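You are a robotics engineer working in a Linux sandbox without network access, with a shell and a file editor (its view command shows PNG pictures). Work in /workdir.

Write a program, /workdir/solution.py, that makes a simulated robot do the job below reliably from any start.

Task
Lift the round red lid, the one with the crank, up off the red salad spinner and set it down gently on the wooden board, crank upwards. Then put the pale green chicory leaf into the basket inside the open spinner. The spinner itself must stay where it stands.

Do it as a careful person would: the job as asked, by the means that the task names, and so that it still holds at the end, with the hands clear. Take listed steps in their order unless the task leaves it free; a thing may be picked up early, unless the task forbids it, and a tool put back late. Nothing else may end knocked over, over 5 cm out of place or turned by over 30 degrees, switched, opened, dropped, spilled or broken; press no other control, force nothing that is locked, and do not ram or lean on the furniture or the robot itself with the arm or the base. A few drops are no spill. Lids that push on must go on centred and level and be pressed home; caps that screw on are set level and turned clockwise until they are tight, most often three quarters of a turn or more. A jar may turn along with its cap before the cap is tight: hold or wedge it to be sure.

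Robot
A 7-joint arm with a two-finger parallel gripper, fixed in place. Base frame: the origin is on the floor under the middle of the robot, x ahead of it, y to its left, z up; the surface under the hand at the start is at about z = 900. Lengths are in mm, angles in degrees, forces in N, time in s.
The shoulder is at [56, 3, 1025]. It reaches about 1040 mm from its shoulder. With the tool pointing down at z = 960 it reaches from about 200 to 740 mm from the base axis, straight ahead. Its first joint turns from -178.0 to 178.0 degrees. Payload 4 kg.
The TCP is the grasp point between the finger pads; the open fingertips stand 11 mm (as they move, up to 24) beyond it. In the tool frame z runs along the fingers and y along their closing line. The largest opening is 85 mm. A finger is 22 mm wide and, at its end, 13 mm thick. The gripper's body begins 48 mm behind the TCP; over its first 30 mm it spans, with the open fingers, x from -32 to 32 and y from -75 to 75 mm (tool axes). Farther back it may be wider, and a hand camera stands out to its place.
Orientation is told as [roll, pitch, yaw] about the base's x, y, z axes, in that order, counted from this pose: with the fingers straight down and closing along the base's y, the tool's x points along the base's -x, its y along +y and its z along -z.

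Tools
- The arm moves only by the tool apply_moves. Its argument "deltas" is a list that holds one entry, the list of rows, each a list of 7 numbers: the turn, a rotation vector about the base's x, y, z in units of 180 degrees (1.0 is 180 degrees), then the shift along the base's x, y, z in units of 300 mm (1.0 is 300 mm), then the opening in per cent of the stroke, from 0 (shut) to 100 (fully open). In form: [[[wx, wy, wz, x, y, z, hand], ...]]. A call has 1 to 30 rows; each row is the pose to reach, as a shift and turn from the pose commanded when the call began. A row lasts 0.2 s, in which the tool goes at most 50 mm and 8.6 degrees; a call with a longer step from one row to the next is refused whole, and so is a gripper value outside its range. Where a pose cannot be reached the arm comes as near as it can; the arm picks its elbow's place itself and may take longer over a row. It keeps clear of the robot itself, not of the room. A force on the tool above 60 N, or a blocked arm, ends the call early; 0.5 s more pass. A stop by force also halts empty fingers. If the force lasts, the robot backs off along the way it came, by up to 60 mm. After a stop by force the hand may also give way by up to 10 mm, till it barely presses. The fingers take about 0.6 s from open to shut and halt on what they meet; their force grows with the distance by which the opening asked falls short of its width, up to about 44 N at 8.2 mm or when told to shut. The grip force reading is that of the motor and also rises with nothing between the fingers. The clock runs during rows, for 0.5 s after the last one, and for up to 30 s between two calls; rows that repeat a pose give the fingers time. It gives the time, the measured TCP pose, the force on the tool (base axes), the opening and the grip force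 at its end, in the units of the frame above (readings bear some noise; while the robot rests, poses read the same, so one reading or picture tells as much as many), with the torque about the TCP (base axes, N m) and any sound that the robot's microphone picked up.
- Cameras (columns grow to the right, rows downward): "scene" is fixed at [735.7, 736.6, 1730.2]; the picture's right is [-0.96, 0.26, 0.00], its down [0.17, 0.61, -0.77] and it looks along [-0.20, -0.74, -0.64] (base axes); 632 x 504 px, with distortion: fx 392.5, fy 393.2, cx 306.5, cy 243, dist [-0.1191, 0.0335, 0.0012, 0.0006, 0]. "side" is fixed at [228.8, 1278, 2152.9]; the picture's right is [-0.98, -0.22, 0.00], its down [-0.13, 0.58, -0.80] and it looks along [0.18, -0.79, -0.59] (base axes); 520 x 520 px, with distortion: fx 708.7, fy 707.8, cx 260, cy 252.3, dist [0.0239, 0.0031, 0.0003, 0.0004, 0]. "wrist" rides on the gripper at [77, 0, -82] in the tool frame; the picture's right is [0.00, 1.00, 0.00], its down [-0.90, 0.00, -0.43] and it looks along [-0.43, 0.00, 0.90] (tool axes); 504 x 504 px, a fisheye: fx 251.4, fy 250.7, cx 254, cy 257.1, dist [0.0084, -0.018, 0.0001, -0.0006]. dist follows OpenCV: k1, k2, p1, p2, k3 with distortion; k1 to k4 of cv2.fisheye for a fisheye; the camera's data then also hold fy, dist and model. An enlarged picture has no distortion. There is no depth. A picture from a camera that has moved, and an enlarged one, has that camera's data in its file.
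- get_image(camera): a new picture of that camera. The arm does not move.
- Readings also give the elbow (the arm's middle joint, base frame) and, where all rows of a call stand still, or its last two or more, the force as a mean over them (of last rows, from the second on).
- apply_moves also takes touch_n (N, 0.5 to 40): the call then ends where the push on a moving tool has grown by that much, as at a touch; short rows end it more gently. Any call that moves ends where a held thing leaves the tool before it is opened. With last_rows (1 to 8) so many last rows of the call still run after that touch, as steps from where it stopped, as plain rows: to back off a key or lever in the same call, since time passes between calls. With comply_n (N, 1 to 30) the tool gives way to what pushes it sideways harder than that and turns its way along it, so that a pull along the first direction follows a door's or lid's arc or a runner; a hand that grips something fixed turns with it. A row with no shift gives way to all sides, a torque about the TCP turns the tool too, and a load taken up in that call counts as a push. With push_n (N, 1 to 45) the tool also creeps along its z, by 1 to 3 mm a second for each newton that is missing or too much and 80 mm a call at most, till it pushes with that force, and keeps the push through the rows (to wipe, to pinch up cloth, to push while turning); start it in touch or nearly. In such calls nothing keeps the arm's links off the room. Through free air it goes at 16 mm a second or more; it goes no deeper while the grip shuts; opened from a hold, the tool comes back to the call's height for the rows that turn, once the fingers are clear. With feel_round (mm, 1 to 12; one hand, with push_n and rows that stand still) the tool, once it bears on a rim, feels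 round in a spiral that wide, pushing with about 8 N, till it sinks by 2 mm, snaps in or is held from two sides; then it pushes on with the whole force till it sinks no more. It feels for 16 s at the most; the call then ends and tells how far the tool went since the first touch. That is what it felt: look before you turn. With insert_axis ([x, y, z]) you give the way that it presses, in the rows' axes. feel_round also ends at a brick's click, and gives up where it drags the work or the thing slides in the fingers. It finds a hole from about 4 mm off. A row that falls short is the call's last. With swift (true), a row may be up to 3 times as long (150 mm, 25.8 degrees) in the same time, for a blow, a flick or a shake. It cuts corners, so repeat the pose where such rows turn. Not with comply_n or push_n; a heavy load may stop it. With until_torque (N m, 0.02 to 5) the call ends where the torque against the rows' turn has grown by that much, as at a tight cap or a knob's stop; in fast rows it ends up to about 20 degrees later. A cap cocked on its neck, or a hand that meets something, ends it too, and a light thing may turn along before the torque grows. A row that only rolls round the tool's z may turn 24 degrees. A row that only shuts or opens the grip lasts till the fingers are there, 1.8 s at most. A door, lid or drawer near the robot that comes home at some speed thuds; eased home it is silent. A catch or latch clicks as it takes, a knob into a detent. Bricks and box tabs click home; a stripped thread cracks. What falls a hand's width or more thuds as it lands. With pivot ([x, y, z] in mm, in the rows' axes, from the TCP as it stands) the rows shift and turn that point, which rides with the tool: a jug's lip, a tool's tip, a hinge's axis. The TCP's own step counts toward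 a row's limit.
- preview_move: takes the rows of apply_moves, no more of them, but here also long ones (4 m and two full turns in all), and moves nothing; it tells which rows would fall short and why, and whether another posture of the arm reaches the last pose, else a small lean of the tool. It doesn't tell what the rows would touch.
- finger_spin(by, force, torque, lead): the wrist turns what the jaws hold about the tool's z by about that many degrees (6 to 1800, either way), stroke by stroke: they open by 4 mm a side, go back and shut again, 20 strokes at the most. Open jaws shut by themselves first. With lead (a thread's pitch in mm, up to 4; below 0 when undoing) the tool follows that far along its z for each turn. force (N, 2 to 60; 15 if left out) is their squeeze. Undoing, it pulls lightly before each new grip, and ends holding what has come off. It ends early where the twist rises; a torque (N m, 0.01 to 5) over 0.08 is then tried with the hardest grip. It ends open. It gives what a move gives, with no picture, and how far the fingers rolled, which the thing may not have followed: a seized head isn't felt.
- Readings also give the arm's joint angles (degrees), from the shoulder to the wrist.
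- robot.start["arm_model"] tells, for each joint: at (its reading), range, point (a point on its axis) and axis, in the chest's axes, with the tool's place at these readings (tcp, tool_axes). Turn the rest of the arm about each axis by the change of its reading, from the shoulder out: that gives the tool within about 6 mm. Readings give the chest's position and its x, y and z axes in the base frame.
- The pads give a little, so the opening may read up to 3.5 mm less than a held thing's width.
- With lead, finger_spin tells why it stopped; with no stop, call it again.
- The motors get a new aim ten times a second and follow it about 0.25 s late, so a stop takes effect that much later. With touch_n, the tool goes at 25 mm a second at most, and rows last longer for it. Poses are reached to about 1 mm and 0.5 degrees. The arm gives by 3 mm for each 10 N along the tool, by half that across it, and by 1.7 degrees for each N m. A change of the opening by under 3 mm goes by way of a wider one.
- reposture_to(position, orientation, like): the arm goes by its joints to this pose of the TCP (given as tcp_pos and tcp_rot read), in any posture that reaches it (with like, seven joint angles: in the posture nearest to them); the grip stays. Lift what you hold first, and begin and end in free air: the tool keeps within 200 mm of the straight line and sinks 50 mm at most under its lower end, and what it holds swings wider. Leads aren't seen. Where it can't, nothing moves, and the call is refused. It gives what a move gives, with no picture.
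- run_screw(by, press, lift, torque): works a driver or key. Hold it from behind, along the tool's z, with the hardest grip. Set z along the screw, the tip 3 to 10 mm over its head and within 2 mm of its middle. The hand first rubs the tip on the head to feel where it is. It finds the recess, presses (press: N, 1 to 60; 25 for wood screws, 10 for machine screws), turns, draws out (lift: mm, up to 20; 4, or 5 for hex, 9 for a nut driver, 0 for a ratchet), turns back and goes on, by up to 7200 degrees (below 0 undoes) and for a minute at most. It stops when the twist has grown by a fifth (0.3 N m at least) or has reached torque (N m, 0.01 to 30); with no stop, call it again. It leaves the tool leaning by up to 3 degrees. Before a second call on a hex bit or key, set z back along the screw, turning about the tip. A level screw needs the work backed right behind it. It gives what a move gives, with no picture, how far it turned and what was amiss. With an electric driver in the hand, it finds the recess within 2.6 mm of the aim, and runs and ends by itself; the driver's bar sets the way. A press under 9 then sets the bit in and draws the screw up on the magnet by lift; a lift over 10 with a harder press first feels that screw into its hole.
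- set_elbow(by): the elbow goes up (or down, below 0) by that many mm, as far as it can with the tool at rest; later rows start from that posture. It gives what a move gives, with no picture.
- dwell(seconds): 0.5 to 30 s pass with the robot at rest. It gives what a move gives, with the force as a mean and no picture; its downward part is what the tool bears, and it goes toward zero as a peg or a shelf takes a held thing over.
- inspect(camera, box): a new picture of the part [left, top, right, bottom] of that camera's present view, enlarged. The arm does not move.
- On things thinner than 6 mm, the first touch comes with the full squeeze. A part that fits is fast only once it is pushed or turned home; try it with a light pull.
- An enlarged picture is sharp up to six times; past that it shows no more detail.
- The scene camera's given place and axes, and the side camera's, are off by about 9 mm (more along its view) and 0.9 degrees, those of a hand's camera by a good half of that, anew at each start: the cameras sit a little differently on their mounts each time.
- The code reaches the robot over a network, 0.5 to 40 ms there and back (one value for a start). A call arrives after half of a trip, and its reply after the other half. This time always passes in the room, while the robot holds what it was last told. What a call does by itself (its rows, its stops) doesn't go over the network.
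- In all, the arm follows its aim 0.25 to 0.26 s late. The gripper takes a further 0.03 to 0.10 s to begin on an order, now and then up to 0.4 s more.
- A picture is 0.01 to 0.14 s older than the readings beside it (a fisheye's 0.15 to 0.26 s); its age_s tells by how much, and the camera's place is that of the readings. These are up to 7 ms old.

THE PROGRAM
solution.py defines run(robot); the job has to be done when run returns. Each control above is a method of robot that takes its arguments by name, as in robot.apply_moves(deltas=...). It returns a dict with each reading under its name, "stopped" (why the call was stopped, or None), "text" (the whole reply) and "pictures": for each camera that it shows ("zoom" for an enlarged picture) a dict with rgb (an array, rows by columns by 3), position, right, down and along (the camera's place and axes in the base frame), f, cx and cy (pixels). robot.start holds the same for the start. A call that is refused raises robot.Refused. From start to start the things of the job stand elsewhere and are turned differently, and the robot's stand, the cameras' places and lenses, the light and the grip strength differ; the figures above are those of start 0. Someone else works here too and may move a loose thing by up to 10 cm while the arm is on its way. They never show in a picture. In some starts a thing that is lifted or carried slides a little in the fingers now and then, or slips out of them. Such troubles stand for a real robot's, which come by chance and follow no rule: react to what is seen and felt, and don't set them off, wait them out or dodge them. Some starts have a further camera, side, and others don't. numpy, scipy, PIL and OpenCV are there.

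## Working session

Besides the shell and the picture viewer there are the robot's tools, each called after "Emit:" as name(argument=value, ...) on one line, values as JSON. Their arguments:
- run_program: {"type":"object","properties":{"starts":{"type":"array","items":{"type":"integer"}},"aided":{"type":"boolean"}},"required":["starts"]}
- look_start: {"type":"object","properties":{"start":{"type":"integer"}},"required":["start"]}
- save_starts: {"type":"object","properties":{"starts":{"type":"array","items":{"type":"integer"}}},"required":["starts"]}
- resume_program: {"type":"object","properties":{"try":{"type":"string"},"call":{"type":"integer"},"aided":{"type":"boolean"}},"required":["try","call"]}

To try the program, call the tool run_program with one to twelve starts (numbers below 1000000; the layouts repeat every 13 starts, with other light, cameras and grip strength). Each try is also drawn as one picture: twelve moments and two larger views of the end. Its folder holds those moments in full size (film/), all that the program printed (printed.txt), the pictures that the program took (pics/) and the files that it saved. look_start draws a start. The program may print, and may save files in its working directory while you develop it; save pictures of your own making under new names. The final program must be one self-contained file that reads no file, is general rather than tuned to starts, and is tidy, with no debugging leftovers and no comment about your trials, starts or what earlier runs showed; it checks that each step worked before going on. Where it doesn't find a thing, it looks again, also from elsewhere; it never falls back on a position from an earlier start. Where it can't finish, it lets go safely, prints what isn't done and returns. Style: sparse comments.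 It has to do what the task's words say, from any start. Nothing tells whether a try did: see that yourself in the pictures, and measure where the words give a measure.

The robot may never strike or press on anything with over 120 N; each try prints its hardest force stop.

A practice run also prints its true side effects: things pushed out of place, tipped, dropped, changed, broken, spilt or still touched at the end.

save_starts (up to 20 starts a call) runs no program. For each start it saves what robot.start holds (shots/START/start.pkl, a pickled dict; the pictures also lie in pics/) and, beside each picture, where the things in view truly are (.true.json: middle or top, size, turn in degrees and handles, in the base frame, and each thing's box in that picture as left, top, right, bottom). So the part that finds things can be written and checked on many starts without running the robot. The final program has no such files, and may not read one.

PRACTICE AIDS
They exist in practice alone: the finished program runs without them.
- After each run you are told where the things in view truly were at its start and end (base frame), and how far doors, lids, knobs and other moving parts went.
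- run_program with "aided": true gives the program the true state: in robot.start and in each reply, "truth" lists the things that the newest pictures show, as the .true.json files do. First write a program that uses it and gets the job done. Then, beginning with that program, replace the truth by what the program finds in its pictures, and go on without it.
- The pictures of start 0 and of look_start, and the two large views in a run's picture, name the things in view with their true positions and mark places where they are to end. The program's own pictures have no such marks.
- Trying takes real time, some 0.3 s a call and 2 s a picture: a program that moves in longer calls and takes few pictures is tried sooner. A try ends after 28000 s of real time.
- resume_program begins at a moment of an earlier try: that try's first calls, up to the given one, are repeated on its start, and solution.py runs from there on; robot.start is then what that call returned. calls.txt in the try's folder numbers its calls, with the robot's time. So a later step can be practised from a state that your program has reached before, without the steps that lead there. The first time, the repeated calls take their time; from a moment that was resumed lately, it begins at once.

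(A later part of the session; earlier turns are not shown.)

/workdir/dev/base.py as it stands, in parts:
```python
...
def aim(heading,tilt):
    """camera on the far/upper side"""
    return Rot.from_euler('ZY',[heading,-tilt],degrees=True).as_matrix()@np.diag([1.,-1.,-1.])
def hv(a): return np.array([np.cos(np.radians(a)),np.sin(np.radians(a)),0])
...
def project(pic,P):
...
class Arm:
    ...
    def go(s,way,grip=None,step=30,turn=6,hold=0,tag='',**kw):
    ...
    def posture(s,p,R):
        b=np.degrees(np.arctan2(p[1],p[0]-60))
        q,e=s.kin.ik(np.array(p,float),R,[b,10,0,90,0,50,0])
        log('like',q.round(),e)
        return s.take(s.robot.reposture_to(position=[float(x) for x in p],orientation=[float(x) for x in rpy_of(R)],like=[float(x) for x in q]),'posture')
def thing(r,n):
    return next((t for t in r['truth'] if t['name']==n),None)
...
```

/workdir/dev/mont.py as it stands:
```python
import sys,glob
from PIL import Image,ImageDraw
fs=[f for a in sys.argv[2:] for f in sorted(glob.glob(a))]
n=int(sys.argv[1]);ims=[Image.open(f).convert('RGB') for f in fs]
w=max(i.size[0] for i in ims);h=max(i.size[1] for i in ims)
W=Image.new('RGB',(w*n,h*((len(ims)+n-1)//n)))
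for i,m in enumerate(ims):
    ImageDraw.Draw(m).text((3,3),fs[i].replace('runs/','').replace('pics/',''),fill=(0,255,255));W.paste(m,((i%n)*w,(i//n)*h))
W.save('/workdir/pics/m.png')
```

Emit:
run_program(starts=[6,5,7,8,9,10], aided=true)

```text
start 6: the program ran to its end; ended at 298 s after 122 calls; force stops 0; side effects: none; picture: runs/015_start6/film.png
truly, at the start (base frame, mm): spinner lid middle [705.0, -299.0, 1183.0], turned -141.0 degrees; board top [597.0, 166.0, 922.0], turned -135.0 degrees; chicory leaf middle [395.0, 28.0, 907.0], turned -135.0 degrees; spiral slicer frame middle [463.0, -200.0, 980.0], turned -90.0 degrees; slicer crank middle [458.0, -269.0, 1004.0], turned to 0.0 degrees (shut 0.0, open 360.0); slicer carriage middle [458.0, -271.0, 951.0], slid to 0.0 (shut 0.0, open 95.0); flat slicer frame middle [307.0, -204.0, 917.0], turned -94.0 degrees; handled box grater middle [785.0, -117.0, 1003.0], turned 153.0 degrees; salad spinner middle [706.0, -298.0, 1031.0], turned -135.0 degrees; wooden board middle [597.0, 166.0, 911.0], turned -135.0 degrees; worn spatula middle [830.0, -105.0, 995.0], turned -28.0 degrees; spinner crank middle [799.0, -269.0, 1263.0], turned to -0.0 degrees (shut 0.0, open 360.0); black scoop middle [798.0, -56.0, 980.0], turned -24.0 degrees; shallow pull-out bin middle [409.0, -76.0, 748.0], slid to 0.0 (shut 0.0, open 220.0); deep pull-out bin middle [498.0, 12.0, 736.0], slid to 0.0 (shut 0.0, open 220.0); cream spatula middle [863.0, -115.0, 961.0], turned -26.0 degrees
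truly, at the end (base frame, mm): spinner lid middle [595.0, 183.0, 965.0], turned -108.0 degrees; board top [597.0, 166.0, 922.0], turned -135.0 degrees; chicory leaf middle [408.0, 13.0, 906.0], turned -144.0 degrees; slicer crank middle [458.0, -269.0, 1004.0], turned to 0.0 degrees (shut 0.0, open 360.0); spinner crank middle [657.0, 260.0, 1045.0], turned to 0.6 degrees (shut 0.0, open 360.0); spiral slicer frame middle [463.0, -200.0, 980.0], turned -90.0 degrees
truly, parts that move: slicer crank turns from 0 (shut) to 360 (open) degrees: 0 at the start, 0 to 0 on the way, 0 at the end; slicer carriage slides from 0 (shut) to 95 (open) mm: 0 at the start, 0 to 0 on the way, 0 at the end; spinner crank turns from 0 (shut) to 360 (open) degrees: -0 at the start, -0.5 to 0.8 on the way, 0.6 at the end; shallow pull-out bin slides from 0 (shut) to 220 (open) mm: 0 at the start, 0 to 0 on the way, 0 at the end; deep pull-out bin slides from 0 (shut) to 220 (open) mm: 0 at the start, 0 to 0 on the way, 0 at the end; mill crank turns from 0 (shut) to 360 (open) degrees: -0 at the start, -0 to -0 on the way, -0 at the end; spinner basket turns from 0 (shut) to 360 (open) degrees: -0 at the start, -0 to -0 on the way, -0 at the end; short tweezers leg turns from 0 (shut) to 6 (open) degrees: -0 at the start, -0 to -0 on the way, -0 at the end
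move_leaf: the fingers missed the leaf
move_leaf: the fingers missed the leaf
move_leaf: the fingers missed the leaf
move_leaf: the thing slipped out of the fingers
move_leaf failed
Not done: the leaf is not in the basket

start 5: the program ran to its end; ended at 156 s after 71 calls; force stops 0; side effects: none; picture: runs/015_start5/film.png
truly, at the start (base frame, mm): spinner lid middle [740.0, -264.0, 1183.0], turned -141.0 degrees; board top [632.0, 201.0, 922.0], turned -135.0 degrees; chicory leaf middle [431.0, 63.0, 907.0], turned -135.0 degrees; flat slicer frame middle [343.0, -168.0, 917.0], turned -94.0 degrees; spiral slicer frame middle [499.0, -164.0, 980.0], turned -90.0 degrees; slicer crank middle [494.0, -234.0, 1004.0], turned to 0.0 degrees (shut 0.0, open 360.0); slicer carriage middle [494.0, -235.0, 951.0], slid to 0.0 (shut 0.0, open 95.0); left stacking bar middle [214.0, -319.0, 988.0], turned to -0.0 degrees (shut 0.0, open 175.0); black tamper middle [162.0, -311.0, 1055.0], turned -135.0 degrees; narrow plating ring middle [132.0, -255.0, 929.0], turned -135.0 degrees; shallow pull-out bin middle [444.0, -41.0, 748.0], slid to 0.0 (shut 0.0, open 220.0); wooden board middle [632.0, 201.0, 911.0], turned -135.0 degrees; deep pull-out bin middle [534.0, 48.0, 736.0], slid to 0.0 (shut 0.0, open 220.0); red nozzle case middle [149.0, -357.0, 943.0], turned -135.0 degrees; steel pudding mould middle [81.0, -296.0, 935.0], turned -135.0 degrees; piping nozzle middle [81.0, -296.0, 929.0], turned -135.0 degrees
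truly, at the end (base frame, mm): spinner lid middle [634.0, 221.0, 965.0], turned -111.0 degrees; board top [632.0, 201.0, 922.0], turned -135.0 degrees; chicory leaf middle [748.0, -262.0, 931.0], turned -23.0 degrees; slicer crank middle [494.0, -234.0, 1004.0], turned to 0.0 degrees (shut 0.0, open 360.0); spiral slicer frame middle [499.0, -164.0, 980.0], turned -90.0 degrees; slicer carriage middle [494.0, -235.0, 951.0], slid to 0.0 (shut 0.0, open 95.0)
truly, parts that move: slicer crank turns from 0 (shut) to 360 (open) degrees: 0 at the start, 0 to 0 on the way, 0 at the end; slicer carriage slides from 0 (shut) to 95 (open) mm: 0 at the start, 0 to 0 on the way, 0 at the end; left stacking bar turns from 0 (shut) to 175 (open) degrees: -0 at the start, -0 to -0 on the way, -0 at the end; shallow pull-out bin slides from 0 (shut) to 220 (open) mm: 0 at the start, 0 to 0 on the way, 0 at the end; deep pull-out bin slides from 0 (shut) to 220 (open) mm: 0 at the start, 0 to 0 on the way, 0 at the end; spinner crank turns from 0 (shut) to 360 (open) degrees: -0 at the start, -0.5 to 0.2 on the way, -0.5 at the end; mill crank turns from 0 (shut) to 360 (open) degrees: -0 at the start, -0 to -0 on the way, -0 at the end; spinner basket turns from 0 (shut) to 360 (open) degrees: 0 at the start, 0 to 0 on the way, 0 at the end
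Done.

start 7: the program ran to its end; ended at 158 s after 71 calls; force stops 0; side effects: none; picture: runs/015_start7/film.png
truly, at the start (base frame, mm): spinner lid middle [740.0, -264.0, 1183.0], turned -141.0 degrees; board top [632.0, 201.0, 922.0], turned -135.0 degrees; chicory leaf middle [431.0, 63.0, 907.0], turned -135.0 degrees; flat slicer frame middle [343.0, -168.0, 917.0], turned -94.0 degrees; spiral slicer frame middle [499.0, -164.0, 980.0], turned -90.0 degrees; slicer crank middle [494.0, -234.0, 1004.0], turned to 0.0 degrees (shut 0.0, open 360.0); slicer carriage middle [494.0, -235.0, 951.0], slid to 0.0 (shut 0.0, open 95.0); left stacking bar middle [214.0, -319.0, 988.0], turned to -0.0 degrees (shut 0.0, open 175.0); black tamper middle [162.0, -311.0, 1055.0], turned -135.0 degrees; narrow plating ring middle [132.0, -255.0, 929.0], turned -135.0 degrees; shallow pull-out bin middle [444.0, -41.0, 748.0], slid to 0.0 (shut 0.0, open 220.0); wooden board middle [632.0, 201.0, 911.0], turned -135.0 degrees; deep pull-out bin middle [534.0, 48.0, 736.0], slid to 0.0 (shut 0.0, open 220.0); red nozzle case middle [149.0, -357.0, 943.0], turned -135.0 degrees; steel pudding mould middle [81.0, -296.0, 935.0], turned -135.0 degrees
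truly, at the end (base frame, mm): spinner lid middle [630.0, 221.0, 965.0], turned -112.0 degrees; board top [632.0, 201.0, 922.0], turned -135.0 degrees; chicory leaf middle [740.0, -261.0, 931.0], turned -18.0 degrees; slicer crank middle [494.0, -234.0, 1004.0], turned to 0.0 degrees (shut 0.0, open 360.0); spiral slicer frame middle [499.0, -164.0, 980.0], turned -90.0 degrees; slicer carriage middle [494.0, -235.0, 951.0], slid to 0.0 (shut 0.0, open 95.0)
truly, parts that move: slicer crank turns from 0 (shut) to 360 (open) degrees: 0 at the start, 0 to 0 on the way, 0 at the end; slicer carriage slides from 0 (shut) to 95 (open) mm: 0 at the start, 0 to 0 on the way, 0 at the end; left stacking bar turns from 0 (shut) to 175 (open) degrees: -0 at the start, -0 to -0 on the way, -0 at the end; shallow pull-out bin slides from 0 (shut) to 220 (open) mm: 0 at the start, 0 to 0 on the way, 0 at the end; deep pull-out bin slides from 0 (shut) to 220 (open) mm: 0 at the start, 0 to 0 on the way, 0 at the end; spinner crank turns from 0 (shut) to 360 (open) degrees: -0 at the start, -0 to 1.7 on the way, 1.7 at the end; mill crank turns from 0 (shut) to 360 (open) degrees: -0 at the start, -0 to -0 on the way, -0 at the end; spinner basket turns from 0 (shut) to 360 (open) degrees: 0 at the start, -0.8 to 0 on the way, -0.8 at the end
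Done.

start 8: the program ran to its end; ended at 205 s after 92 calls; force stops 0; side effects: none; picture: runs/015_start8/film.png
truly, at the start (base frame, mm): spinner lid middle [705.0, -299.0, 1183.0], turned -141.0 degrees; board top [597.0, 166.0, 922.0], turned -135.0 degrees; chicory leaf middle [395.0, 28.0, 907.0], turned -135.0 degrees; spiral slicer frame middle [463.0, -200.0, 980.0], turned -90.0 degrees; slicer crank middle [458.0, -269.0, 1004.0], turned to 0.0 degrees (shut 0.0, open 360.0); slicer carriage middle [458.0, -271.0, 951.0], slid to 0.0 (shut 0.0, open 95.0); flat slicer frame middle [307.0, -204.0, 917.0], turned -94.0 degrees; handled box grater middle [785.0, -117.0, 1003.0], turned 153.0 degrees; salad spinner middle [706.0, -298.0, 1031.0], turned -135.0 degrees; wooden board middle [597.0, 166.0, 911.0], turned -135.0 degrees; worn spatula middle [830.0, -105.0, 995.0], turned -28.0 degrees; spinner crank middle [799.0, -269.0, 1263.0], turned to -0.0 degrees (shut 0.0, open 360.0); black scoop middle [798.0, -56.0, 980.0], turned -24.0 degrees; shallow pull-out bin middle [409.0, -76.0, 748.0], slid to 0.0 (shut 0.0, open 220.0); deep pull-out bin middle [498.0, 12.0, 736.0], slid to 0.0 (shut 0.0, open 220.0); cream spatula middle [863.0, -115.0, 961.0], turned -26.0 degrees
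truly, at the end (base frame, mm): spinner lid middle [599.0, 180.0, 965.0], turned -111.0 degrees; board top [597.0, 166.0, 922.0], turned -135.0 degrees; chicory leaf middle [552.0, -188.0, 906.0], turned -82.0 degrees; inside of the spinner basket top [709.0, -302.0, 926.0], turned -135.0 degrees; slicer crank middle [458.0, -269.0, 1004.0], turned to 0.0 degrees (shut 0.0, open 360.0); spinner basket middle [709.0, -302.0, 1005.0], turned to 0.0 degrees (shut 0.0, open 360.0); salad spinner middle [709.0, -302.0, 1031.0], turned -135.0 degrees; slicer carriage middle [458.0, -271.0, 951.0], slid to 0.0 (shut 0.0, open 95.0); spiral slicer frame middle [463.0, -200.0, 980.0], turned -90.0 degrees; handled box grater middle [785.0, -117.0, 1003.0], turned 153.0 degrees; worn spatula middle [830.0, -105.0, 995.0], turned -28.0 degrees
truly, parts that move: slicer crank turns from 0 (shut) to 360 (open) degrees: 0 at the start, 0 to 0 on the way, 0 at the end; slicer carriage slides from 0 (shut) to 95 (open) mm: 0 at the start, 0 to 0 on the way, 0 at the end; spinner crank turns from 0 (shut) to 360 (open) degrees: -0 at the start, -0.1 to 1.7 on the way, 1.4 at the end; shallow pull-out bin slides from 0 (shut) to 220 (open) mm: 0 at the start, 0 to 0 on the way, 0 at the end; deep pull-out bin slides from 0 (shut) to 220 (open) mm: 0 at the start, 0 to 0 on the way, 0 at the end; mill crank turns from 0 (shut) to 360 (open) degrees: -0 at the start, -0 to -0 on the way, -0 at the end; spinner basket turns from 0 (shut) to 360 (open) degrees: 0 at the start, 0 to 0 on the way, 0 at the end; short tweezers leg turns from 0 (shut) to 6 (open) degrees: -0 at the start, -0 to -0 on the way, -0 at the end
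move_leaf: the thing slipped out of the fingers
move_leaf: something is in the way
move_leaf: something is in the way
move_leaf: something is in the way
move_leaf failed
Not done: the leaf is not in the basket

start 9: the program ran to its end; ended at 179 s after 79 calls; force stops 0; side effects: none; picture: runs/015_start9/film.png
truly, at the start (base frame, mm): spinner lid middle [740.0, -264.0, 1183.0], turned -141.0 degrees; board top [632.0, 201.0, 922.0], turned -135.0 degrees; chicory leaf middle [431.0, 63.0, 907.0], turned -135.0 degrees; flat slicer frame middle [343.0, -168.0, 917.0], turned -94.0 degrees; spiral slicer frame middle [499.0, -164.0, 980.0], turned -90.0 degrees; slicer crank middle [494.0, -234.0, 1004.0], turned to 0.0 degrees (shut 0.0, open 360.0); slicer carriage middle [494.0, -235.0, 951.0], slid to 0.0 (shut 0.0, open 95.0); left stacking bar middle [214.0, -319.0, 988.0], turned to -0.0 degrees (shut 0.0, open 175.0); black tamper middle [162.0, -311.0, 1055.0], turned -135.0 degrees; narrow plating ring middle [132.0, -255.0, 929.0], turned -135.0 degrees; shallow pull-out bin middle [444.0, -41.0, 748.0], slid to 0.0 (shut 0.0, open 220.0); wooden board middle [632.0, 201.0, 911.0], turned -135.0 degrees; deep pull-out bin middle [534.0, 48.0, 736.0], slid to 0.0 (shut 0.0, open 220.0); red nozzle case middle [149.0, -357.0, 943.0], turned -135.0 degrees; steel pudding mould middle [81.0, -296.0, 935.0], turned -135.0 degrees; piping nozzle middle [81.0, -296.0, 929.0], turned -135.0 degrees
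truly, at the end (base frame, mm): spinner lid middle [632.0, 217.0, 965.0], turned -111.0 degrees; board top [632.0, 201.0, 922.0], turned -135.0 degrees; chicory leaf middle [743.0, -265.0, 931.0], turned -18.0 degrees; inside of the spinner basket top [741.0, -263.0, 926.0], turned -135.0 degrees; slicer crank middle [494.0, -234.0, 1004.0], turned to 0.0 degrees (shut 0.0, open 360.0); spinner basket middle [741.0, -263.0, 1005.0], turned to 0.0 degrees (shut 0.0, open 360.0); salad spinner middle [741.0, -263.0, 1031.0], turned -135.0 degrees; slicer carriage middle [494.0, -235.0, 951.0], slid to 0.0 (shut 0.0, open 95.0); mill crank middle [472.0, -506.0, 1066.0], turned to -0.0 degrees (shut 0.0, open 360.0); spiral slicer frame middle [499.0, -164.0, 980.0], turned -90.0 degrees; food mill middle [468.0, -457.0, 993.0], turned 173.0 degrees; handled box grater middle [820.0, -82.0, 1003.0], turned 153.0 degrees; worn spatula middle [866.0, -70.0, 995.0], turned -28.0 degrees; tall box grater middle [911.0, -132.0, 999.0], turned 153.0 degrees; flat slicer frame middle [343.0, -168.0, 917.0], turned -94.0 degrees; black scoop middle [833.0, -21.0, 980.0], turned -24.0 degrees
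truly, parts that move: slicer crank turns from 0 (shut) to 360 (open) degrees: 0 at the start, 0 to 0 on the way, 0 at the end; slicer carriage slides from 0 (shut) to 95 (open) mm: 0 at the start, 0 to 0 on the way, 0 at the end; left stacking bar turns from 0 (shut) to 175 (open) degrees: -0 at the start, -0 to -0 on the way, -0 at the end; shallow pull-out bin slides from 0 (shut) to 220 (open) mm: 0 at the start, 0 to 0 on the way, 0 at the end; deep pull-out bin slides from 0 (shut) to 220 (open) mm: 0 at the start, 0 to 0 on the way, 0 at the end; spinner crank turns from 0 (shut) to 360 (open) degrees: -0 at the start, -1.1 to 0.2 on the way, -1 at the end; mill crank turns from 0 (shut) to 360 (open) degrees: -0 at the start, -0 to -0 on the way, -0 at the end; spinner basket turns from 0 (shut) to 360 (open) degrees: 0 at the start, 0 to 0 on the way, 0 at the end
move_leaf: the thing slipped out of the fingers
move_leaf: the arm could not reach a pose
the arm could not reach a pose
Not done: the leaf is not in the basket

start 10: the program ran to its end; ended at 164 s after 77 calls; force stops 0; side effects: none; picture: runs/015_start10/film.png
truly, at the start (base frame, mm): spinner lid middle [705.0, -299.0, 1183.0], turned -141.0 degrees; board top [597.0, 166.0, 922.0], turned -135.0 degrees; chicory leaf middle [395.0, 28.0, 907.0], turned -135.0 degrees; spiral slicer frame middle [463.0, -200.0, 980.0], turned -90.0 degrees; slicer crank middle [458.0, -269.0, 1004.0], turned to 0.0 degrees (shut 0.0, open 360.0); slicer carriage middle [458.0, -271.0, 951.0], slid to 0.0 (shut 0.0, open 95.0); flat slicer frame middle [307.0, -204.0, 917.0], turned -94.0 degrees; handled box grater middle [785.0, -117.0, 1003.0], turned 153.0 degrees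; salad spinner middle [706.0, -298.0, 1031.0], turned -135.0 degrees; wooden board middle [597.0, 166.0, 911.0], turned -135.0 degrees; worn spatula middle [830.0, -105.0, 995.0], turned -28.0 degrees; spinner crank middle [799.0, -269.0, 1263.0], turned to -0.0 degrees (shut 0.0, open 360.0); black scoop middle [798.0, -56.0, 980.0], turned -24.0 degrees; shallow pull-out bin middle [409.0, -76.0, 748.0], slid to 0.0 (shut 0.0, open 220.0); deep pull-out bin middle [498.0, 12.0, 736.0], slid to 0.0 (shut 0.0, open 220.0); cream spatula middle [863.0, -115.0, 961.0], turned -26.0 degrees
truly, at the end (base frame, mm): spinner lid middle [598.0, 185.0, 965.0], turned -108.0 degrees; board top [597.0, 166.0, 922.0], turned -135.0 degrees; chicory leaf middle [700.0, -294.0, 931.0], turned -25.0 degrees; inside of the spinner basket top [706.0, -298.0, 926.0], turned -135.0 degrees; spinner basket middle [706.0, -298.0, 1005.0], turned to 0.0 degrees (shut 0.0, open 360.0); salad spinner middle [706.0, -298.0, 1031.0], turned -135.0 degrees; slicer crank middle [458.0, -269.0, 1004.0], turned to 0.0 degrees (shut 0.0, open 360.0); slicer carriage middle [458.0, -271.0, 951.0], slid to 0.0 (shut 0.0, open 95.0); spiral slicer frame middle [463.0, -200.0, 980.0], turned -90.0 degrees; handled box grater middle [785.0, -117.0, 1003.0], turned 153.0 degrees; mill crank middle [436.0, -541.0, 1066.0], turned to -0.0 degrees (shut 0.0, open 360.0); food mill middle [433.0, -492.0, 993.0], turned 173.0 degrees; worn spatula middle [830.0, -105.0, 995.0], turned -28.0 degrees; tall box grater middle [876.0, -167.0, 999.0], turned 153.0 degrees; black scoop middle [798.0, -56.0, 980.0], turned -24.0 degrees; cream spatula middle [863.0, -115.0, 961.0], turned -26.0 degrees
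truly, parts that move: slicer crank turns from 0 (shut) to 360 (open) degrees: 0 at the start, 0 to 0 on the way, 0 at the end; slicer carriage slides from 0 (shut) to 95 (open) mm: 0 at the start, 0 to 0 on the way, 0 at the end; spinner crank turns from 0 (shut) to 360 (open) degrees: -0 at the start, -0.3 to 2.2 on the way, 1.3 at the end; shallow pull-out bin slides from 0 (shut) to 220 (open) mm: 0 at the start, 0 to 0 on the way, 0 at the end; deep pull-out bin slides from 0 (shut) to 220 (open) mm: 0 at the start, 0 to 0 on the way, 0 at the end; mill crank turns from 0 (shut) to 360 (open) degrees: -0 at the start, -0 to -0 on the way, -0 at the end; spinner basket turns from 0 (shut) to 360 (open) degrees: 0 at the start, 0 to 0 on the way, 0 at the end; short tweezers leg turns from 0 (shut) to 6 (open) degrees: -0 at the start, -0 to -0 on the way, -0 at the end
move_leaf: the thing slipped out of the fingers
move_leaf: the arm could not reach a pose
the arm could not reach a pose
Not done: the leaf is not in the basket
```

```bash
cd /workdir; cat > dev/lg.sh <<'EOF'
# leaf part of a log
awk '/grip_leaf/{f=1} f' runs/$1/log.txt | grep -v "get_image\|overlook" | sed -E 's/\[-?[0-9]+(,-?[0-9]+){6}\]//; s/stopped in row [0-9]+: the force on the tool changed[a-z ]*/TOUCH/; s/<(attempt|move_leaf|grip_leaf)//g; s/  +/ /g' | cut -c1-170
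EOF
for s in 6; do echo == $s; sh dev/lg.sh 015_start$s | grep -v "^[0-9]* \(rise\|shift<leave\)" | head -70; done; for s in 8 9 10; do echo == $s; sh dev/lg.sh 015_start$s | sed -n 8,26p; done
```

```text
== 6
 > find_leaf [400.7 29.8 912. ] h-136 s0.81 err [5.7 1.8 0. ]
41 grip_leaf 87.6 [400.8, 30.2, 1190.4] Fz 0.07 gap 85.2 0.0 
42 approach 93.0 [400.5, 29.8, 1080.9] Fz -0.11 gap 85.2 0.0 
 > find_leaf [399.3 26.9 912. ] h-135 s0.92 err [ 4.3 -1.1 0. ]
44 approach 98.7 [398.5, 28.1, 1003.4] Fz -0.06 gap 85.2 0.1 
 > find_leaf [397.8 26.8 928. ] h-134 s0.83 err [ 2.8 -1.2 16. ]
46 set_gap 101.6 [398.6, 28.1, 1003.4] Fz -0.01 gap 55.9 0.1 
47 approach 104.6 [402.3, 30.3, 952.9] Fz -0.11 gap 55.9 0.0 rel [ -7.3 -2.3 -45.9] t1
48 grip_leaf 110.0 [400.4, 30.9, 919.7] Fz 1.3 gap 55.9 0.1 TOUCH[ -5.4 -2.9 -12.7] t1
 > find_leaf [397.8 27.9 912.2] h-135 s0.81 err [ 2.8 -0.1 0.2]
50 grip_leaf 111.5 [402.4, 30.1, 924.7] Fz 0.4 gap 55.9 0.1 rel [ -7.4 -2.1 -17.7] t1
51 set_gap 113.1 [402.4, 30.1, 924.7] Fz -0.15 gap 45.2 0.0 rel [ -4.4 -6.1 -18.7] t24
52 set_gap 114.6 [402.4, 30.1, 924.7] Fz 0.03 gap 40.3 0.0 rel [ -4.4 -6.1 -18.7] t24
53 set_gap 115.9 [402.4, 30.1, 924.7] Fz -0.04 gap 35.9 0.0 rel [ -4.4 -5.1 -18.7] t25
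54 set_gap 117.5 [402.9, 30.3, 926.1] Fz 2.97 gap 30.1 1.7 rel [ -4.9 -5.3 -18.1] t33
58 set_gap<leave<let_go 125.6 [403.4, 30.3, 1320.9] Fz 0.06 gap 85.1 0.0 
 > find_leaf [403.8 26.6 912. ] h-135 s0.77 err [5.8 1.6 1. ]
62 grip_leaf 145.3 [403.9, 26.9, 1189.6] Fz -0.05 gap 85.1 0.0 
63 approach 150.8 [402.6, 26.0, 1082.3] Fz -0.26 gap 85.1 0.1 
 > find_leaf [404.4 24.5 912. ] h-136 s0.76 err [ 6.4 -0.5 1. ]
65 approach 156.2 [406.4, 24.7, 1001.9] Fz -0.16 gap 85.1 0.0 
 > find_leaf [403.5 25. 912. ] h-135 s0.78 err [5.5 0. 1. ]
67 set_gap 159.0 [406.5, 24.7, 1001.9] Fz 0.02 gap 56.6 0.1 
68 approach 162.6 [407.1, 29.0, 937.3] Fz -0.18 gap 56.6 0.1 rel [ -9.1 -4. -31.3] t24
69 grip_leaf 165.8 [407.9, 28.6, 919.8] Fz 0.0 gap 56.6 0.1 TOUCH[ -9.9 -3.6 -13.8] t24
 > find_leaf [403.5 26. 912.5] h-136 s0.67 err [5.5 1. 1.5]
71 grip_leaf 167.3 [406.3, 28.1, 923.9] Fz 0.03 gap 56.6 0.0 rel [ -8.3 -3.1 -17.9] t24
72 set_gap 168.9 [406.3, 28.2, 924.3] Fz 0.02 gap 45.3 0.0 rel [ -8.3 -3.2 -18.3] t24
73 set_gap 170.4 [406.3, 28.2, 924.3] Fz -0.16 gap 40.4 0.2 rel [ -8.3 -4.2 -18.3] t24
74 set_gap 172.0 [406.3, 28.2, 924.3] Fz 0.01 gap 36.2 0.1 rel [ -7.3 -5.2 -18.3] t24
75 set_gap 174.2 [408.0, 28.1, 926.3] Fz 3.66 gap 27.5 2.3 rel [ -8. -6.1 -16.3] t40
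79 set_gap<leave<let_go 182.8 [403.7, 29.1, 1319.4] Fz 0.23 gap 85.5 0.0 
 > find_leaf [409.1 22.3 912. ] h-142 s0.68 err [7.1 1.3 1. ]
83 grip_leaf 202.6 [410.0, 22.3, 1190.9] Fz -0.55 gap 85.5 0.0 
84 approach 208.0 [408.5, 21.3, 1081.6] Fz -0.23 gap 85.5 0.0 
 > find_leaf [408.8 19.5 912. ] h-142 s0.70 err [ 6.8 -1.5 1. ]
86 approach 213.5 [408.2, 18.2, 1002.5] Fz -0.1 gap 85.5 0.0 
 > find_leaf [407.4 19.6 912. ] h-141 s0.73 err [ 5.4 -1.4 1. ]
88 set_gap 216.4 [408.2, 18.2, 1002.5] Fz -0.07 gap 56.4 0.0 
89 approach 220.0 [411.1, 23.2, 938.0] Fz 0.23 gap 56.4 0.1 rel [ -9.1 -2.2 -32. ] t27
90 grip_leaf 223.3 [411.0, 23.4, 919.6] Fz 0.4 gap 56.4 0.2 TOUCH[ -9. -2.4 -13.6] t27
 > find_leaf [407.3 21.6 912.3] h-141 s0.67 err [5.3 0.6 1.3]
92 grip_leaf 224.9 [411.3, 21.9, 922.6] Fz 0.56 gap 56.4 0.1 rel [ -9.3 -0.9 -16.6] t27
93 set_gap 226.4 [411.3, 21.9, 922.6] Fz 0.16 gap 45.4 0.0 rel [ -9.3 -0.9 -16.6] t27
94 set_gap 227.9 [411.3, 21.9, 922.6] Fz -0.07 gap 40.2 0.1 rel [ -7.3 -3.9 -16.6] t25
95 set_gap 229.5 [411.4, 21.9, 922.8] Fz 0.51 gap 36.4 0.0 rel [ -6.4 -4.9 -16.8] t24
96 set_gap 231.0 [411.2, 21.8, 923.6] Fz 2.42 gap 28.9 0.8 rel [ -7.2 -4.8 -14.6] t40
100 set_gap<leave<let_go 239.2 [411.5, 19.4, 1320.5] Fz -0.09 gap 85.2 0.1 
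 > find_leaf [412.1 17. 912. ] h-143 s0.72 err [7.1 1. 1. ]
104 grip_leaf 258.9 [412.2, 16.7, 1190.1] Fz -0.23 gap 85.2 0.1 
105 approach 264.3 [414.1, 16.0, 1081.3] Fz -0.13 gap 85.2 0.1 
 > find_leaf [411.9 15.6 912. ] h-142 s0.77 err [ 6.9 -0.4 1. ]
107 approach 269.7 [411.8, 14.3, 1002.3] Fz 0.31 gap 85.2 0.1 
 > find_leaf [412.1 17. 912. ] h-142 s0.76 err [7.1 1. 1. ]
109 set_gap 272.7 [411.9, 14.4, 1002.4] Fz -0.07 gap 56.5 0.1 
110 approach 276.3 [415.7, 19.5, 937.6] Fz -0.32 gap 56.5 0.0 rel [-10.7 -3.5 -31.6] t24
111 grip_leaf 279.6 [416.8, 18.4, 919.7] Fz 0.4 gap 56.5 0.0 TOUCH[-11.8 -2.4 -13.7] t24
 > find_leaf [410.9 16.1 912.4] h-142 s0.70 err [5.9 0.1 1.4]
113 grip_leaf 281.1 [415.7, 19.8, 923.7] Fz 0.03 gap 56.5 0.1 rel [-10.7 -3.8 -17.7] t24
114 set_gap 282.6 [415.8, 19.8, 923.7] Fz 0.05 gap 45.5 0.0 rel [-10.8 -3.8 -17.7] t24
115 set_gap 284.1 [415.8, 19.8, 923.7] Fz -0.09 gap 40.4 0.1 rel [ -9.8 -4.8 -17.7] t24
116 set_gap 285.5 [415.8, 19.8, 923.7] Fz 0.05 gap 36.3 0.1 rel [ -9.8 -5.8 -17.7] t25
117 set_gap 287.9 [415.3, 19.7, 923.9] Fz 1.96 gap 32.6 0.6 rel [ -9.3 -6.7 -16.9] t32
118 shift 289.9 [416.3, 21.5, 964.3] Fz 0.27 gap 29.5 0.0 rel [ -8.3 -8.5 -58.3] t24
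122 set_gap<leave<let_go 297.6 [414.7, 19.5, 1319.9] Fz 0.18 gap 85.3 0.1 
== 8
48 approach 103.2 [401.2, 31.3, 937.1] Fz -0.37 gap 56.6 0.1 rel [ -6.2 -3.3 -30.1] t1
49 grip_leaf 106.5 [400.3, 32.1, 919.5] Fz 1.0 gap 56.6 0.3 TOUCH[ -5.3 -4.1 -12.5] t1
 > find_leaf [397.8 28.6 912.2] h-136 s0.80 err [2.8 0.6 0.2]
51 grip_leaf 108.0 [400.4, 32.2, 923.5] Fz 0.05 gap 56.6 0.0 rel [ -5.4 -4.2 -16.5] t1
52 set_gap 109.5 [400.4, 32.2, 923.6] Fz 0.05 gap 45.4 0.1 rel [ -5.4 -4.2 -16.6] t1
53 set_gap 111.0 [400.3, 32.2, 923.5] Fz -0.09 gap 40.5 0.0 rel [ -4.3 -5.2 -16.5] t3
54 set_gap 112.5 [400.4, 32.2, 923.6] Fz 0.07 gap 39.5 12.8 rel [ -4.4 -5.2 -16.6] t3
55 set_gap 114.1 [400.4, 32.2, 923.7] Fz 0.17 gap 39.5 41.8 rel [ -5.4 -4.2 -16.7] t3
56 shift 116.0 [400.9, 31.9, 962.8] Fz 0.38 gap 39.5 41.9 rel [ -4.9 -4.9 -16.8] t3
57 move_leaf 122.3 [524.0, -215.9, 1250.3] Fz -0.29 gap 28.6 0.1 stopped in row 29: the held thing left the tool; the command 
58 shift<leave 124.0 [519.3, -213.3, 1298.2] Fz 0.0 gap 28.6 0.0 
59 rise<leave 125.2 [519.2, -213.3, 1298.4] Fz 0.04 gap 28.6 0.0 
60 rise<leave 126.3 [519.3, -214.3, 1319.6] Fz 0.02 gap 28.6 0.0 
61 set_gap<leave<let_go 128.0 [519.4, -214.3, 1319.4] Fz 0.0 gap 85.5 0.1 
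 > find_leaf [ 546.8 -169.4 937. ] h-84 s0.87 err [-5.2 18.6 26. ]
65 grip_leaf 140.3 [547.6, -170.0, 1190.9] Fz -0.08 gap 85.5 0.0 
66 approach 144.8 [546.2, -170.3, 1106.6] Fz -0.02 gap 85.5 0.1 
 > find_leaf [ 550.6 -186.1 912. ] h-83 s0.87 err [-1.4 1.9 1. ]
68 approach 147.9 [550.3, -182.9, 1107.8] Fz -0.2 gap 85.5 0.0 TOUCH
== 9
48 approach 104.3 [434.8, 67.8, 937.0] Fz -0.12 gap 56.5 0.1 rel [ -3.8 -4.8 -30. ] t1
49 grip_leaf 107.5 [434.3, 67.2, 919.5] Fz 1.0 gap 56.5 0.4 TOUCH[ -3.3 -4.2 -12.5] t1
 > find_leaf [430.8 63.7 912.2] h-135 s0.79 err [-0.2 0.7 0.2]
51 grip_leaf 109.1 [434.2, 66.0, 924.2] Fz 0.0 gap 56.5 0.0 rel [ -3.2 -3. -17.2] t1
52 set_gap 110.7 [434.1, 66.0, 924.2] Fz -0.1 gap 45.3 0.1 rel [ -3.1 -3. -17.2] t1
53 set_gap 112.2 [434.2, 66.0, 924.2] Fz 0.02 gap 40.7 0.0 rel [ -3.2 -3. -17.2] t1
54 set_gap 113.7 [434.1, 66.0, 924.2] Fz -0.19 gap 39.5 12.7 rel [ -3.1 -3. -17.2] t2
55 set_gap 115.2 [434.1, 66.0, 924.3] Fz 0.22 gap 39.5 32.7 rel [ -3.1 -3. -17.3] t2
56 shift 117.2 [435.0, 67.5, 963.4] Fz 0.29 gap 39.5 32.4 rel [ -3. -3.5 -16.4] t4
57 move_leaf 123.5 [553.6, -190.0, 1251.0] Fz -0.07 gap 39.5 32.7 rel [ 12.4 -5. -13. ] t29
 > find_open_tub [ 744.5 -264.1 900. ] h0 s0.94 err [ 3.5 -1.1 0. ]
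59 move_leaf 125.9 [692.3, -245.9, 1238.5] Fz -0.18 gap 39.5 31.1 rel [ 13.7 -5.1 -11.5] t35
 > find_open_tub [ 740.8 -264. 900. ] h0 s0.78 err [-0.2 -1. 0. ]
61 approach 137.8 [735.6, -260.9, 978.2] Fz -0.5 gap 39.5 30.8 rel [ 7.4 -3.1 -17.2] t9
62 approach 139.0 [736.2, -261.0, 970.1] Fz -0.34 gap 39.5 31.2 rel [ 7.8 -3. -17.1] t9
63 move_leaf 140.3 [735.0, -260.6, 964.2] Fz -0.6 gap 28.6 0.2 stopped in row 4: the held thing left the tool; the commande rel [ 8. -4.4 -33.2] t27
64 move_leaf 144.7 [694.8, -244.4, 1240.7] Fz 0.21 gap 28.6 0.0 
65 shift<leave 146.4 [687.5, -242.6, 1289.3] Fz 0.29 gap 28.6 0.0 
66 rise<leave 147.6 [687.4, -242.5, 1289.7] Fz -0.21 gap 28.6 0.1 
== 10
48 approach 102.6 [397.7, 30.9, 953.3] Fz 0.19 gap 56.5 0.1 rel [ -2.7 -2.9 -46.3] t1
49 grip_leaf 108.0 [397.9, 31.3, 919.9] Fz -0.3 gap 56.5 0.1 TOUCH[ -2.9 -3.3 -12.9] t1
 > find_leaf [395.1 28.5 912.6] h-135 s0.78 err [0.1 0.5 0.6]
51 grip_leaf 109.5 [397.5, 30.0, 923.6] Fz -0.4 gap 56.5 0.2 rel [ -2.5 -2. -16.6] t1
52 set_gap 111.0 [397.5, 30.4, 923.7] Fz -0.31 gap 45.2 0.2 rel [ -2.5 -2.4 -16.7] t1
53 set_gap 112.5 [397.5, 30.4, 923.7] Fz -0.16 gap 40.5 0.1 rel [ -2.5 -2.4 -16.7] t5
54 set_gap 114.0 [397.5, 30.4, 923.8] Fz 0.25 gap 39.7 8.3 rel [ -2.5 -2.4 -16.8] t5
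55 set_gap 115.5 [397.5, 30.4, 923.9] Fz 0.07 gap 39.7 27.7 rel [ -2.5 -2.4 -16.9] t5
56 shift 117.5 [397.3, 30.7, 963.9] Fz 0.22 gap 39.7 27.9 rel [ -2.3 -2.7 -16.9] t5
57 move_leaf 123.8 [523.0, -214.9, 1249.6] Fz 0.14 gap 38.5 25.1 rel [ 9. -3.1 -13.6] t33
 > find_open_tub [ 709.7 -299.3 900. ] h0 s0.94 err [ 3.7 -1.3 0. ]
59 move_leaf 126.2 [659.6, -277.3, 1240.1] Fz -0.24 gap 38.5 25.1 rel [ 10.4 -3.7 -12.1] t37
 > find_open_tub [ 706.6 -298.6 900. ] h0 s0.78 err [ 0.6 -0.6 0. ]
61 approach 130.0 [677.8, -284.6, 1184.3] Fz -0.5 gap 28.8 0.0 stopped in row 8: the held thing left the tool; the commande 
62 move_leaf 131.5 [659.7, -275.9, 1240.0] Fz 0.48 gap 28.8 0.0 
63 shift<leave 133.2 [654.3, -274.5, 1288.4] Fz 0.59 gap 28.8 0.0 
64 rise<leave 134.3 [654.2, -274.4, 1288.6] Fz -0.09 gap 28.8 0.0 
65 rise<leave 135.7 [654.4, -275.5, 1319.9] Fz 0.93 gap 28.8 0.0 
66 set_gap<leave<let_go 137.4 [654.3, -275.4, 1320.1] Fz 0.07 gap 85.3 0.0 
```

```bash
cd /workdir; for r in 014_start11 015_start5 015_start6 015_start7 015_start8 015_start9 015_start10; do echo "== $r"; grep " rel " runs/$r/log.txt | grep -E "shift<grip_lid|move_lid<att|hover_lid|shift<move_lid" | sed -E 's/.*rel//' | tr '\n' ' '; echo; done; for s in 5 7; do sh dev/lg.sh 015_start$s | grep rel | sed -n 3,20p | cut -c1-130; done; ls runs/015_start6/pics | grep png | tr '\n' ' '; ls runs/015_start8/pics | grep png | tr '\n' ' '
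```

```text
== 014_start11
 [ 10.6   2.4 -55.3] t0  [ 10.6   2.5 -55.2] t1  [  8.3   7.  -54.8] t0  [  8.2   6.8 -55. ] t1  [  8.5   7.2 -54.9] t0 
== 015_start5
 [  9.6   1.5 -54.5] t0  [  9.    1.9 -55.1] t0  [  7.1   6.3 -54.5] t1  [  6.5   5.3 -54.9] t1  [  7.9   6.4 -54.5] t0 
== 015_start6
 [  9.2   1.4 -55.6] t0  [  6.9   1.7 -57.1] t2  [  6.    4.9 -57. ] t2  [  2.    1.2 -58.5] t7  [  6.8   5.5 -59.5] t0 
== 015_start7
 [ 11.1   2.1 -54.7] t0  [ 10.7   2.3 -55.4] t0  [  8.1   7.  -55. ] t0  [  7.8   7.5 -54.6] t1  [  9.    7.1 -54.7] t0 
== 015_start8
 [  8.3   1.5 -54.5] t0  [  7.7   1.9 -54.3] t0  [  6.6   4.6 -54.4] t1  [  3.3   2.1 -57.4] t5  [  6.7   4.8 -57.3] t0 
== 015_start9
 [  9.1   1.8 -54.8] t0  [  9.1   1.8 -54.9] t0  [  7.    6.  -54.8] t1  [  6.8   5.2 -54.7] t1  [  7.3   6.8 -54.6] t0 
== 015_start10
 [  8.2   2.1 -54.4] t0  [  3.5   0.7 -58.8] t6  [  1.5   0.5 -61.9] t8  [  1.5   1.2 -61.1] t8  [  7.5   6.4 -62.9] t0 
52 set_gap 110.5 [435.2, 69.3, 922.8] Fz -0.09 gap 45.1 0.0 rel [ -4.2 -6.3 -15.8] t1
53 set_gap 112.0 [435.2, 69.3, 922.8] Fz -0.19 gap 40.5 0.0 rel [ -5.2 -5.3 -15.8] t5
54 set_gap 113.3 [435.2, 69.3, 922.8] Fz 0.17 gap 39.5 13.5 rel [ -5.2 -5.3 -15.8] t5
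55 set_gap 114.8 [435.2, 69.3, 922.9] Fz 0.32 gap 39.5 30.9 rel [ -5.2 -5.3 -15.9] t5
56 shift 116.7 [435.5, 68.5, 964.5] Fz 0.31 gap 39.5 30.7 rel [ -5.5 -5.5 -16.5] t5
57 move_leaf 123.1 [554.9, -192.2, 1250.4] Fz 0.25 gap 39.5 30.1 rel [ 13.1 -5.8 -10.4] t35
59 move_leaf 125.5 [695.7, -247.6, 1238.7] Fz 0.09 gap 39.5 30.9 rel [14.3 -6.4 -8.7] t40
61 approach 137.4 [736.8, -261.4, 977.6] Fz -0.2 gap 39.5 31.0 rel [ 9.2 -3.6 -14.6] t14
62 approach 138.7 [737.1, -261.1, 969.7] Fz -0.27 gap 39.5 30.0 rel [ 8.9 -3.9 -14.7] t13
64 set_gap 142.7 [737.5, -261.9, 952.1] Fz 0.06 gap 57.3 0.1 rel [ 10.5 -0.1 -21.1] t24
52 set_gap 113.8 [434.5, 64.7, 924.0] Fz -0.15 gap 45.2 0.0 rel [ -3.5 -1.7 -17. ] t1
53 set_gap 115.3 [434.5, 64.7, 924.0] Fz 0.02 gap 40.5 0.0 rel [ -2.5 -2.7 -17. ] t7
54 set_gap 116.7 [434.6, 64.7, 924.1] Fz 0.34 gap 39.8 9.3 rel [ -3.6 -2.7 -17.1] t7
55 set_gap 118.0 [434.6, 64.7, 924.1] Fz 0.36 gap 39.8 30.4 rel [ -3.6 -2.7 -17.1] t7
56 shift 120.0 [433.7, 65.2, 964.7] Fz 0.39 gap 39.8 30.8 rel [ -2.7 -2.2 -16.7] t9
57 move_leaf 126.3 [553.1, -191.6, 1250.3] Fz 0.01 gap 39.8 31.0 rel [ 10.9 -4.4 -12.3] t38
59 move_leaf 128.9 [692.5, -245.6, 1238.8] Fz 0.29 gap 39.8 30.7 rel [ 11.5 -5.4 -10.8] t43
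61 approach 140.9 [733.6, -261.9, 977.7] Fz 0.5 gap 39.8 30.7 rel [ 5.4 -3.1 -15.7] t17
62 approach 142.2 [733.3, -262.2, 969.7] Fz -0.39 gap 39.8 30.5 rel [ 5.7 -2.8 -15.7] t17
64 set_gap 146.0 [733.8, -261.9, 955.1] Fz 0.07 gap 58.2 0.2 rel [ 6.2 0.9 -24.1] t24
000_scene.png 000_side.png 000_wrist.png 008_wrist.png 009_wrist.png 010_wrist.png 011_scene.png 012_side.png 013_wrist.png 016_wrist.png 018_wrist.png 027_scene.png 029_scene.png 031_scene.png 044_wrist.png 045_scene.png 048_wrist.png 053_wrist.png 056_wrist.png 061_wrist.png 077_wrist.png 081_wrist.png 084_wrist.png 089_wrist.png 103_wrist.png 107_wrist.png 110_wrist.png 114_wrist.png 128_wrist.png 132_wrist.png 134_wrist.png 139_wrist.png 000_scene.png 000_side.png 000_wrist.png 008_wrist.png 009_wrist.png 010_wrist.png 011_scene.png 012_side.png 013_wrist.png 016_wrist.png 018_wrist.png 027_scene.png 029_scene.png 031_scene.png 045_wrist.png 046_scene.png 049_wrist.png 054_wrist.png 057_wrist.png 062_wrist.png 080_wrist.png 084_wrist.png 094_wrist.png 105_wrist.png 109_wrist.png 
```

```bash
cd /workdir; cat dev/base.py > solution.py; cat >> solution.py <<'EOF'
def run(robot):
    a=Arm(robot)
    L=np.array(thing(robot.start,'chicory leaf')['centre'])
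    def zoom(P,w):
        p=robot.get_image(camera='wrist')['pictures']['wrist'];u,v=project(p,P)[0]
        robot.inspect(camera='wrist',box=[int(u-w),int(v-w),int(u+w),int(v+w)])
    a.go([(a.p+[0,0,60],a.R)])
    # from the side, over the counter's front edge
    a.posture(L+110*hv(135)+[0,0,200],aim(-45,45))
    R=Rot.from_rotvec(aim(-45,60)[:,2]*np.radians(170)).as_matrix()@aim(-45,60)
    Rm=Rot.from_rotvec(aim(-45,60)[:,2]*np.radians(85)).as_matrix()@aim(-45,60)
    a.go([(L+130*hv(135)+[0,0,120],Rm)],hold=2);zoom(L,90)
    a.go([(L+120*hv(135)+[0,0,45],Rot.from_rotvec(aim(-45,75)[:,2]*np.radians(85)).as_matrix()@aim(-45,75))],hold=2,step=10,touch_n=4);zoom(L,90)
    a.go([(a.p+[0,0,150],a.R)])
EOF
```

```text
(no output)
```

Emit:
run_program(starts=[0], aided=true)

```text
start 0: the program ran to its end; ended at 17 s after 9 calls; force stops 0; side effects: none; picture: runs/016_start0/film.png
truly, at the start (base frame, mm): spinner lid middle [776.0, -299.0, 1183.0], turned -141.0 degrees; board top [668.0, 166.0, 922.0], turned -135.0 degrees; chicory leaf middle [466.0, 28.0, 907.0], turned -135.0 degrees; flat slicer frame middle [378.0, -204.0, 917.0], turned -94.0 degrees; spiral slicer frame middle [534.0, -200.0, 980.0], turned -90.0 degrees; slicer crank middle [529.0, -269.0, 1004.0], turned to 0.0 degrees (shut 0.0, open 360.0); slicer carriage middle [529.0, -271.0, 951.0], slid to 0.0 (shut 0.0, open 95.0); left stacking bar middle [249.0, -354.0, 988.0], turned to -0.0 degrees (shut 0.0, open 175.0); black tamper middle [198.0, -346.0, 1055.0], turned -135.0 degrees; narrow plating ring middle [167.0, -290.0, 929.0], turned -135.0 degrees; shallow pull-out bin middle [480.0, -76.0, 748.0], slid to 0.0 (shut 0.0, open 220.0); wooden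 board middle [668.0, 166.0, 911.0], turned -135.0 degrees; steel pudding mould middle [116.0, -331.0, 935.0], turned -135.0 degrees; piping nozzle middle [116.0, -331.0, 929.0], turned -135.0 degrees; deep pull-out bin middle [569.0, 12.0, 736.0], slid to 0.0 (shut 0.0, open 220.0)
truly, at the end (base frame, mm): spinner lid middle [776.0, -299.0, 1183.0], turned -141.0 degrees; board top [668.0, 166.0, 922.0], turned -135.0 degrees; chicory leaf middle [466.0, 28.0, 907.0], turned -135.0 degrees; wooden board middle [668.0, 166.0, 911.0], turned -135.0 degrees; spiral slicer frame middle [534.0, -200.0, 980.0], turned -90.0 degrees; flat slicer frame middle [378.0, -204.0, 917.0], turned -94.0 degrees
truly, parts that move: slicer crank turns from 0 (shut) to 360 (open) degrees: 0 at the start, 0 to 0 on the way, 0 at the end; slicer carriage slides from 0 (shut) to 95 (open) mm: 0 at the start, 0 to 0 on the way, 0 at the end; left stacking bar turns from 0 (shut) to 175 (open) degrees: -0 at the start, -0 to -0 on the way, -0 at the end; shallow pull-out bin slides from 0 (shut) to 220 (open) mm: 0 at the start, 0 to 0 on the way, 0 at the end; deep pull-out bin slides from 0 (shut) to 220 (open) mm: 0 at the start, 0 to 0 on the way, 0 at the end
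```

```bash
cd /workdir; python3 dev/mont.py 4 'runs/016_start0/pics/*zoom.png' runs/015_start6/pics/061_wrist.png runs/015_start6/pics/089_wrist.png runs/015_start8/pics/080_wrist.png runs/015_start8/pics/084_wrist.png runs/015_start8/pics/094_wrist.png runs/015_start8/pics/109_wrist.png
```

```text
(no output)
```

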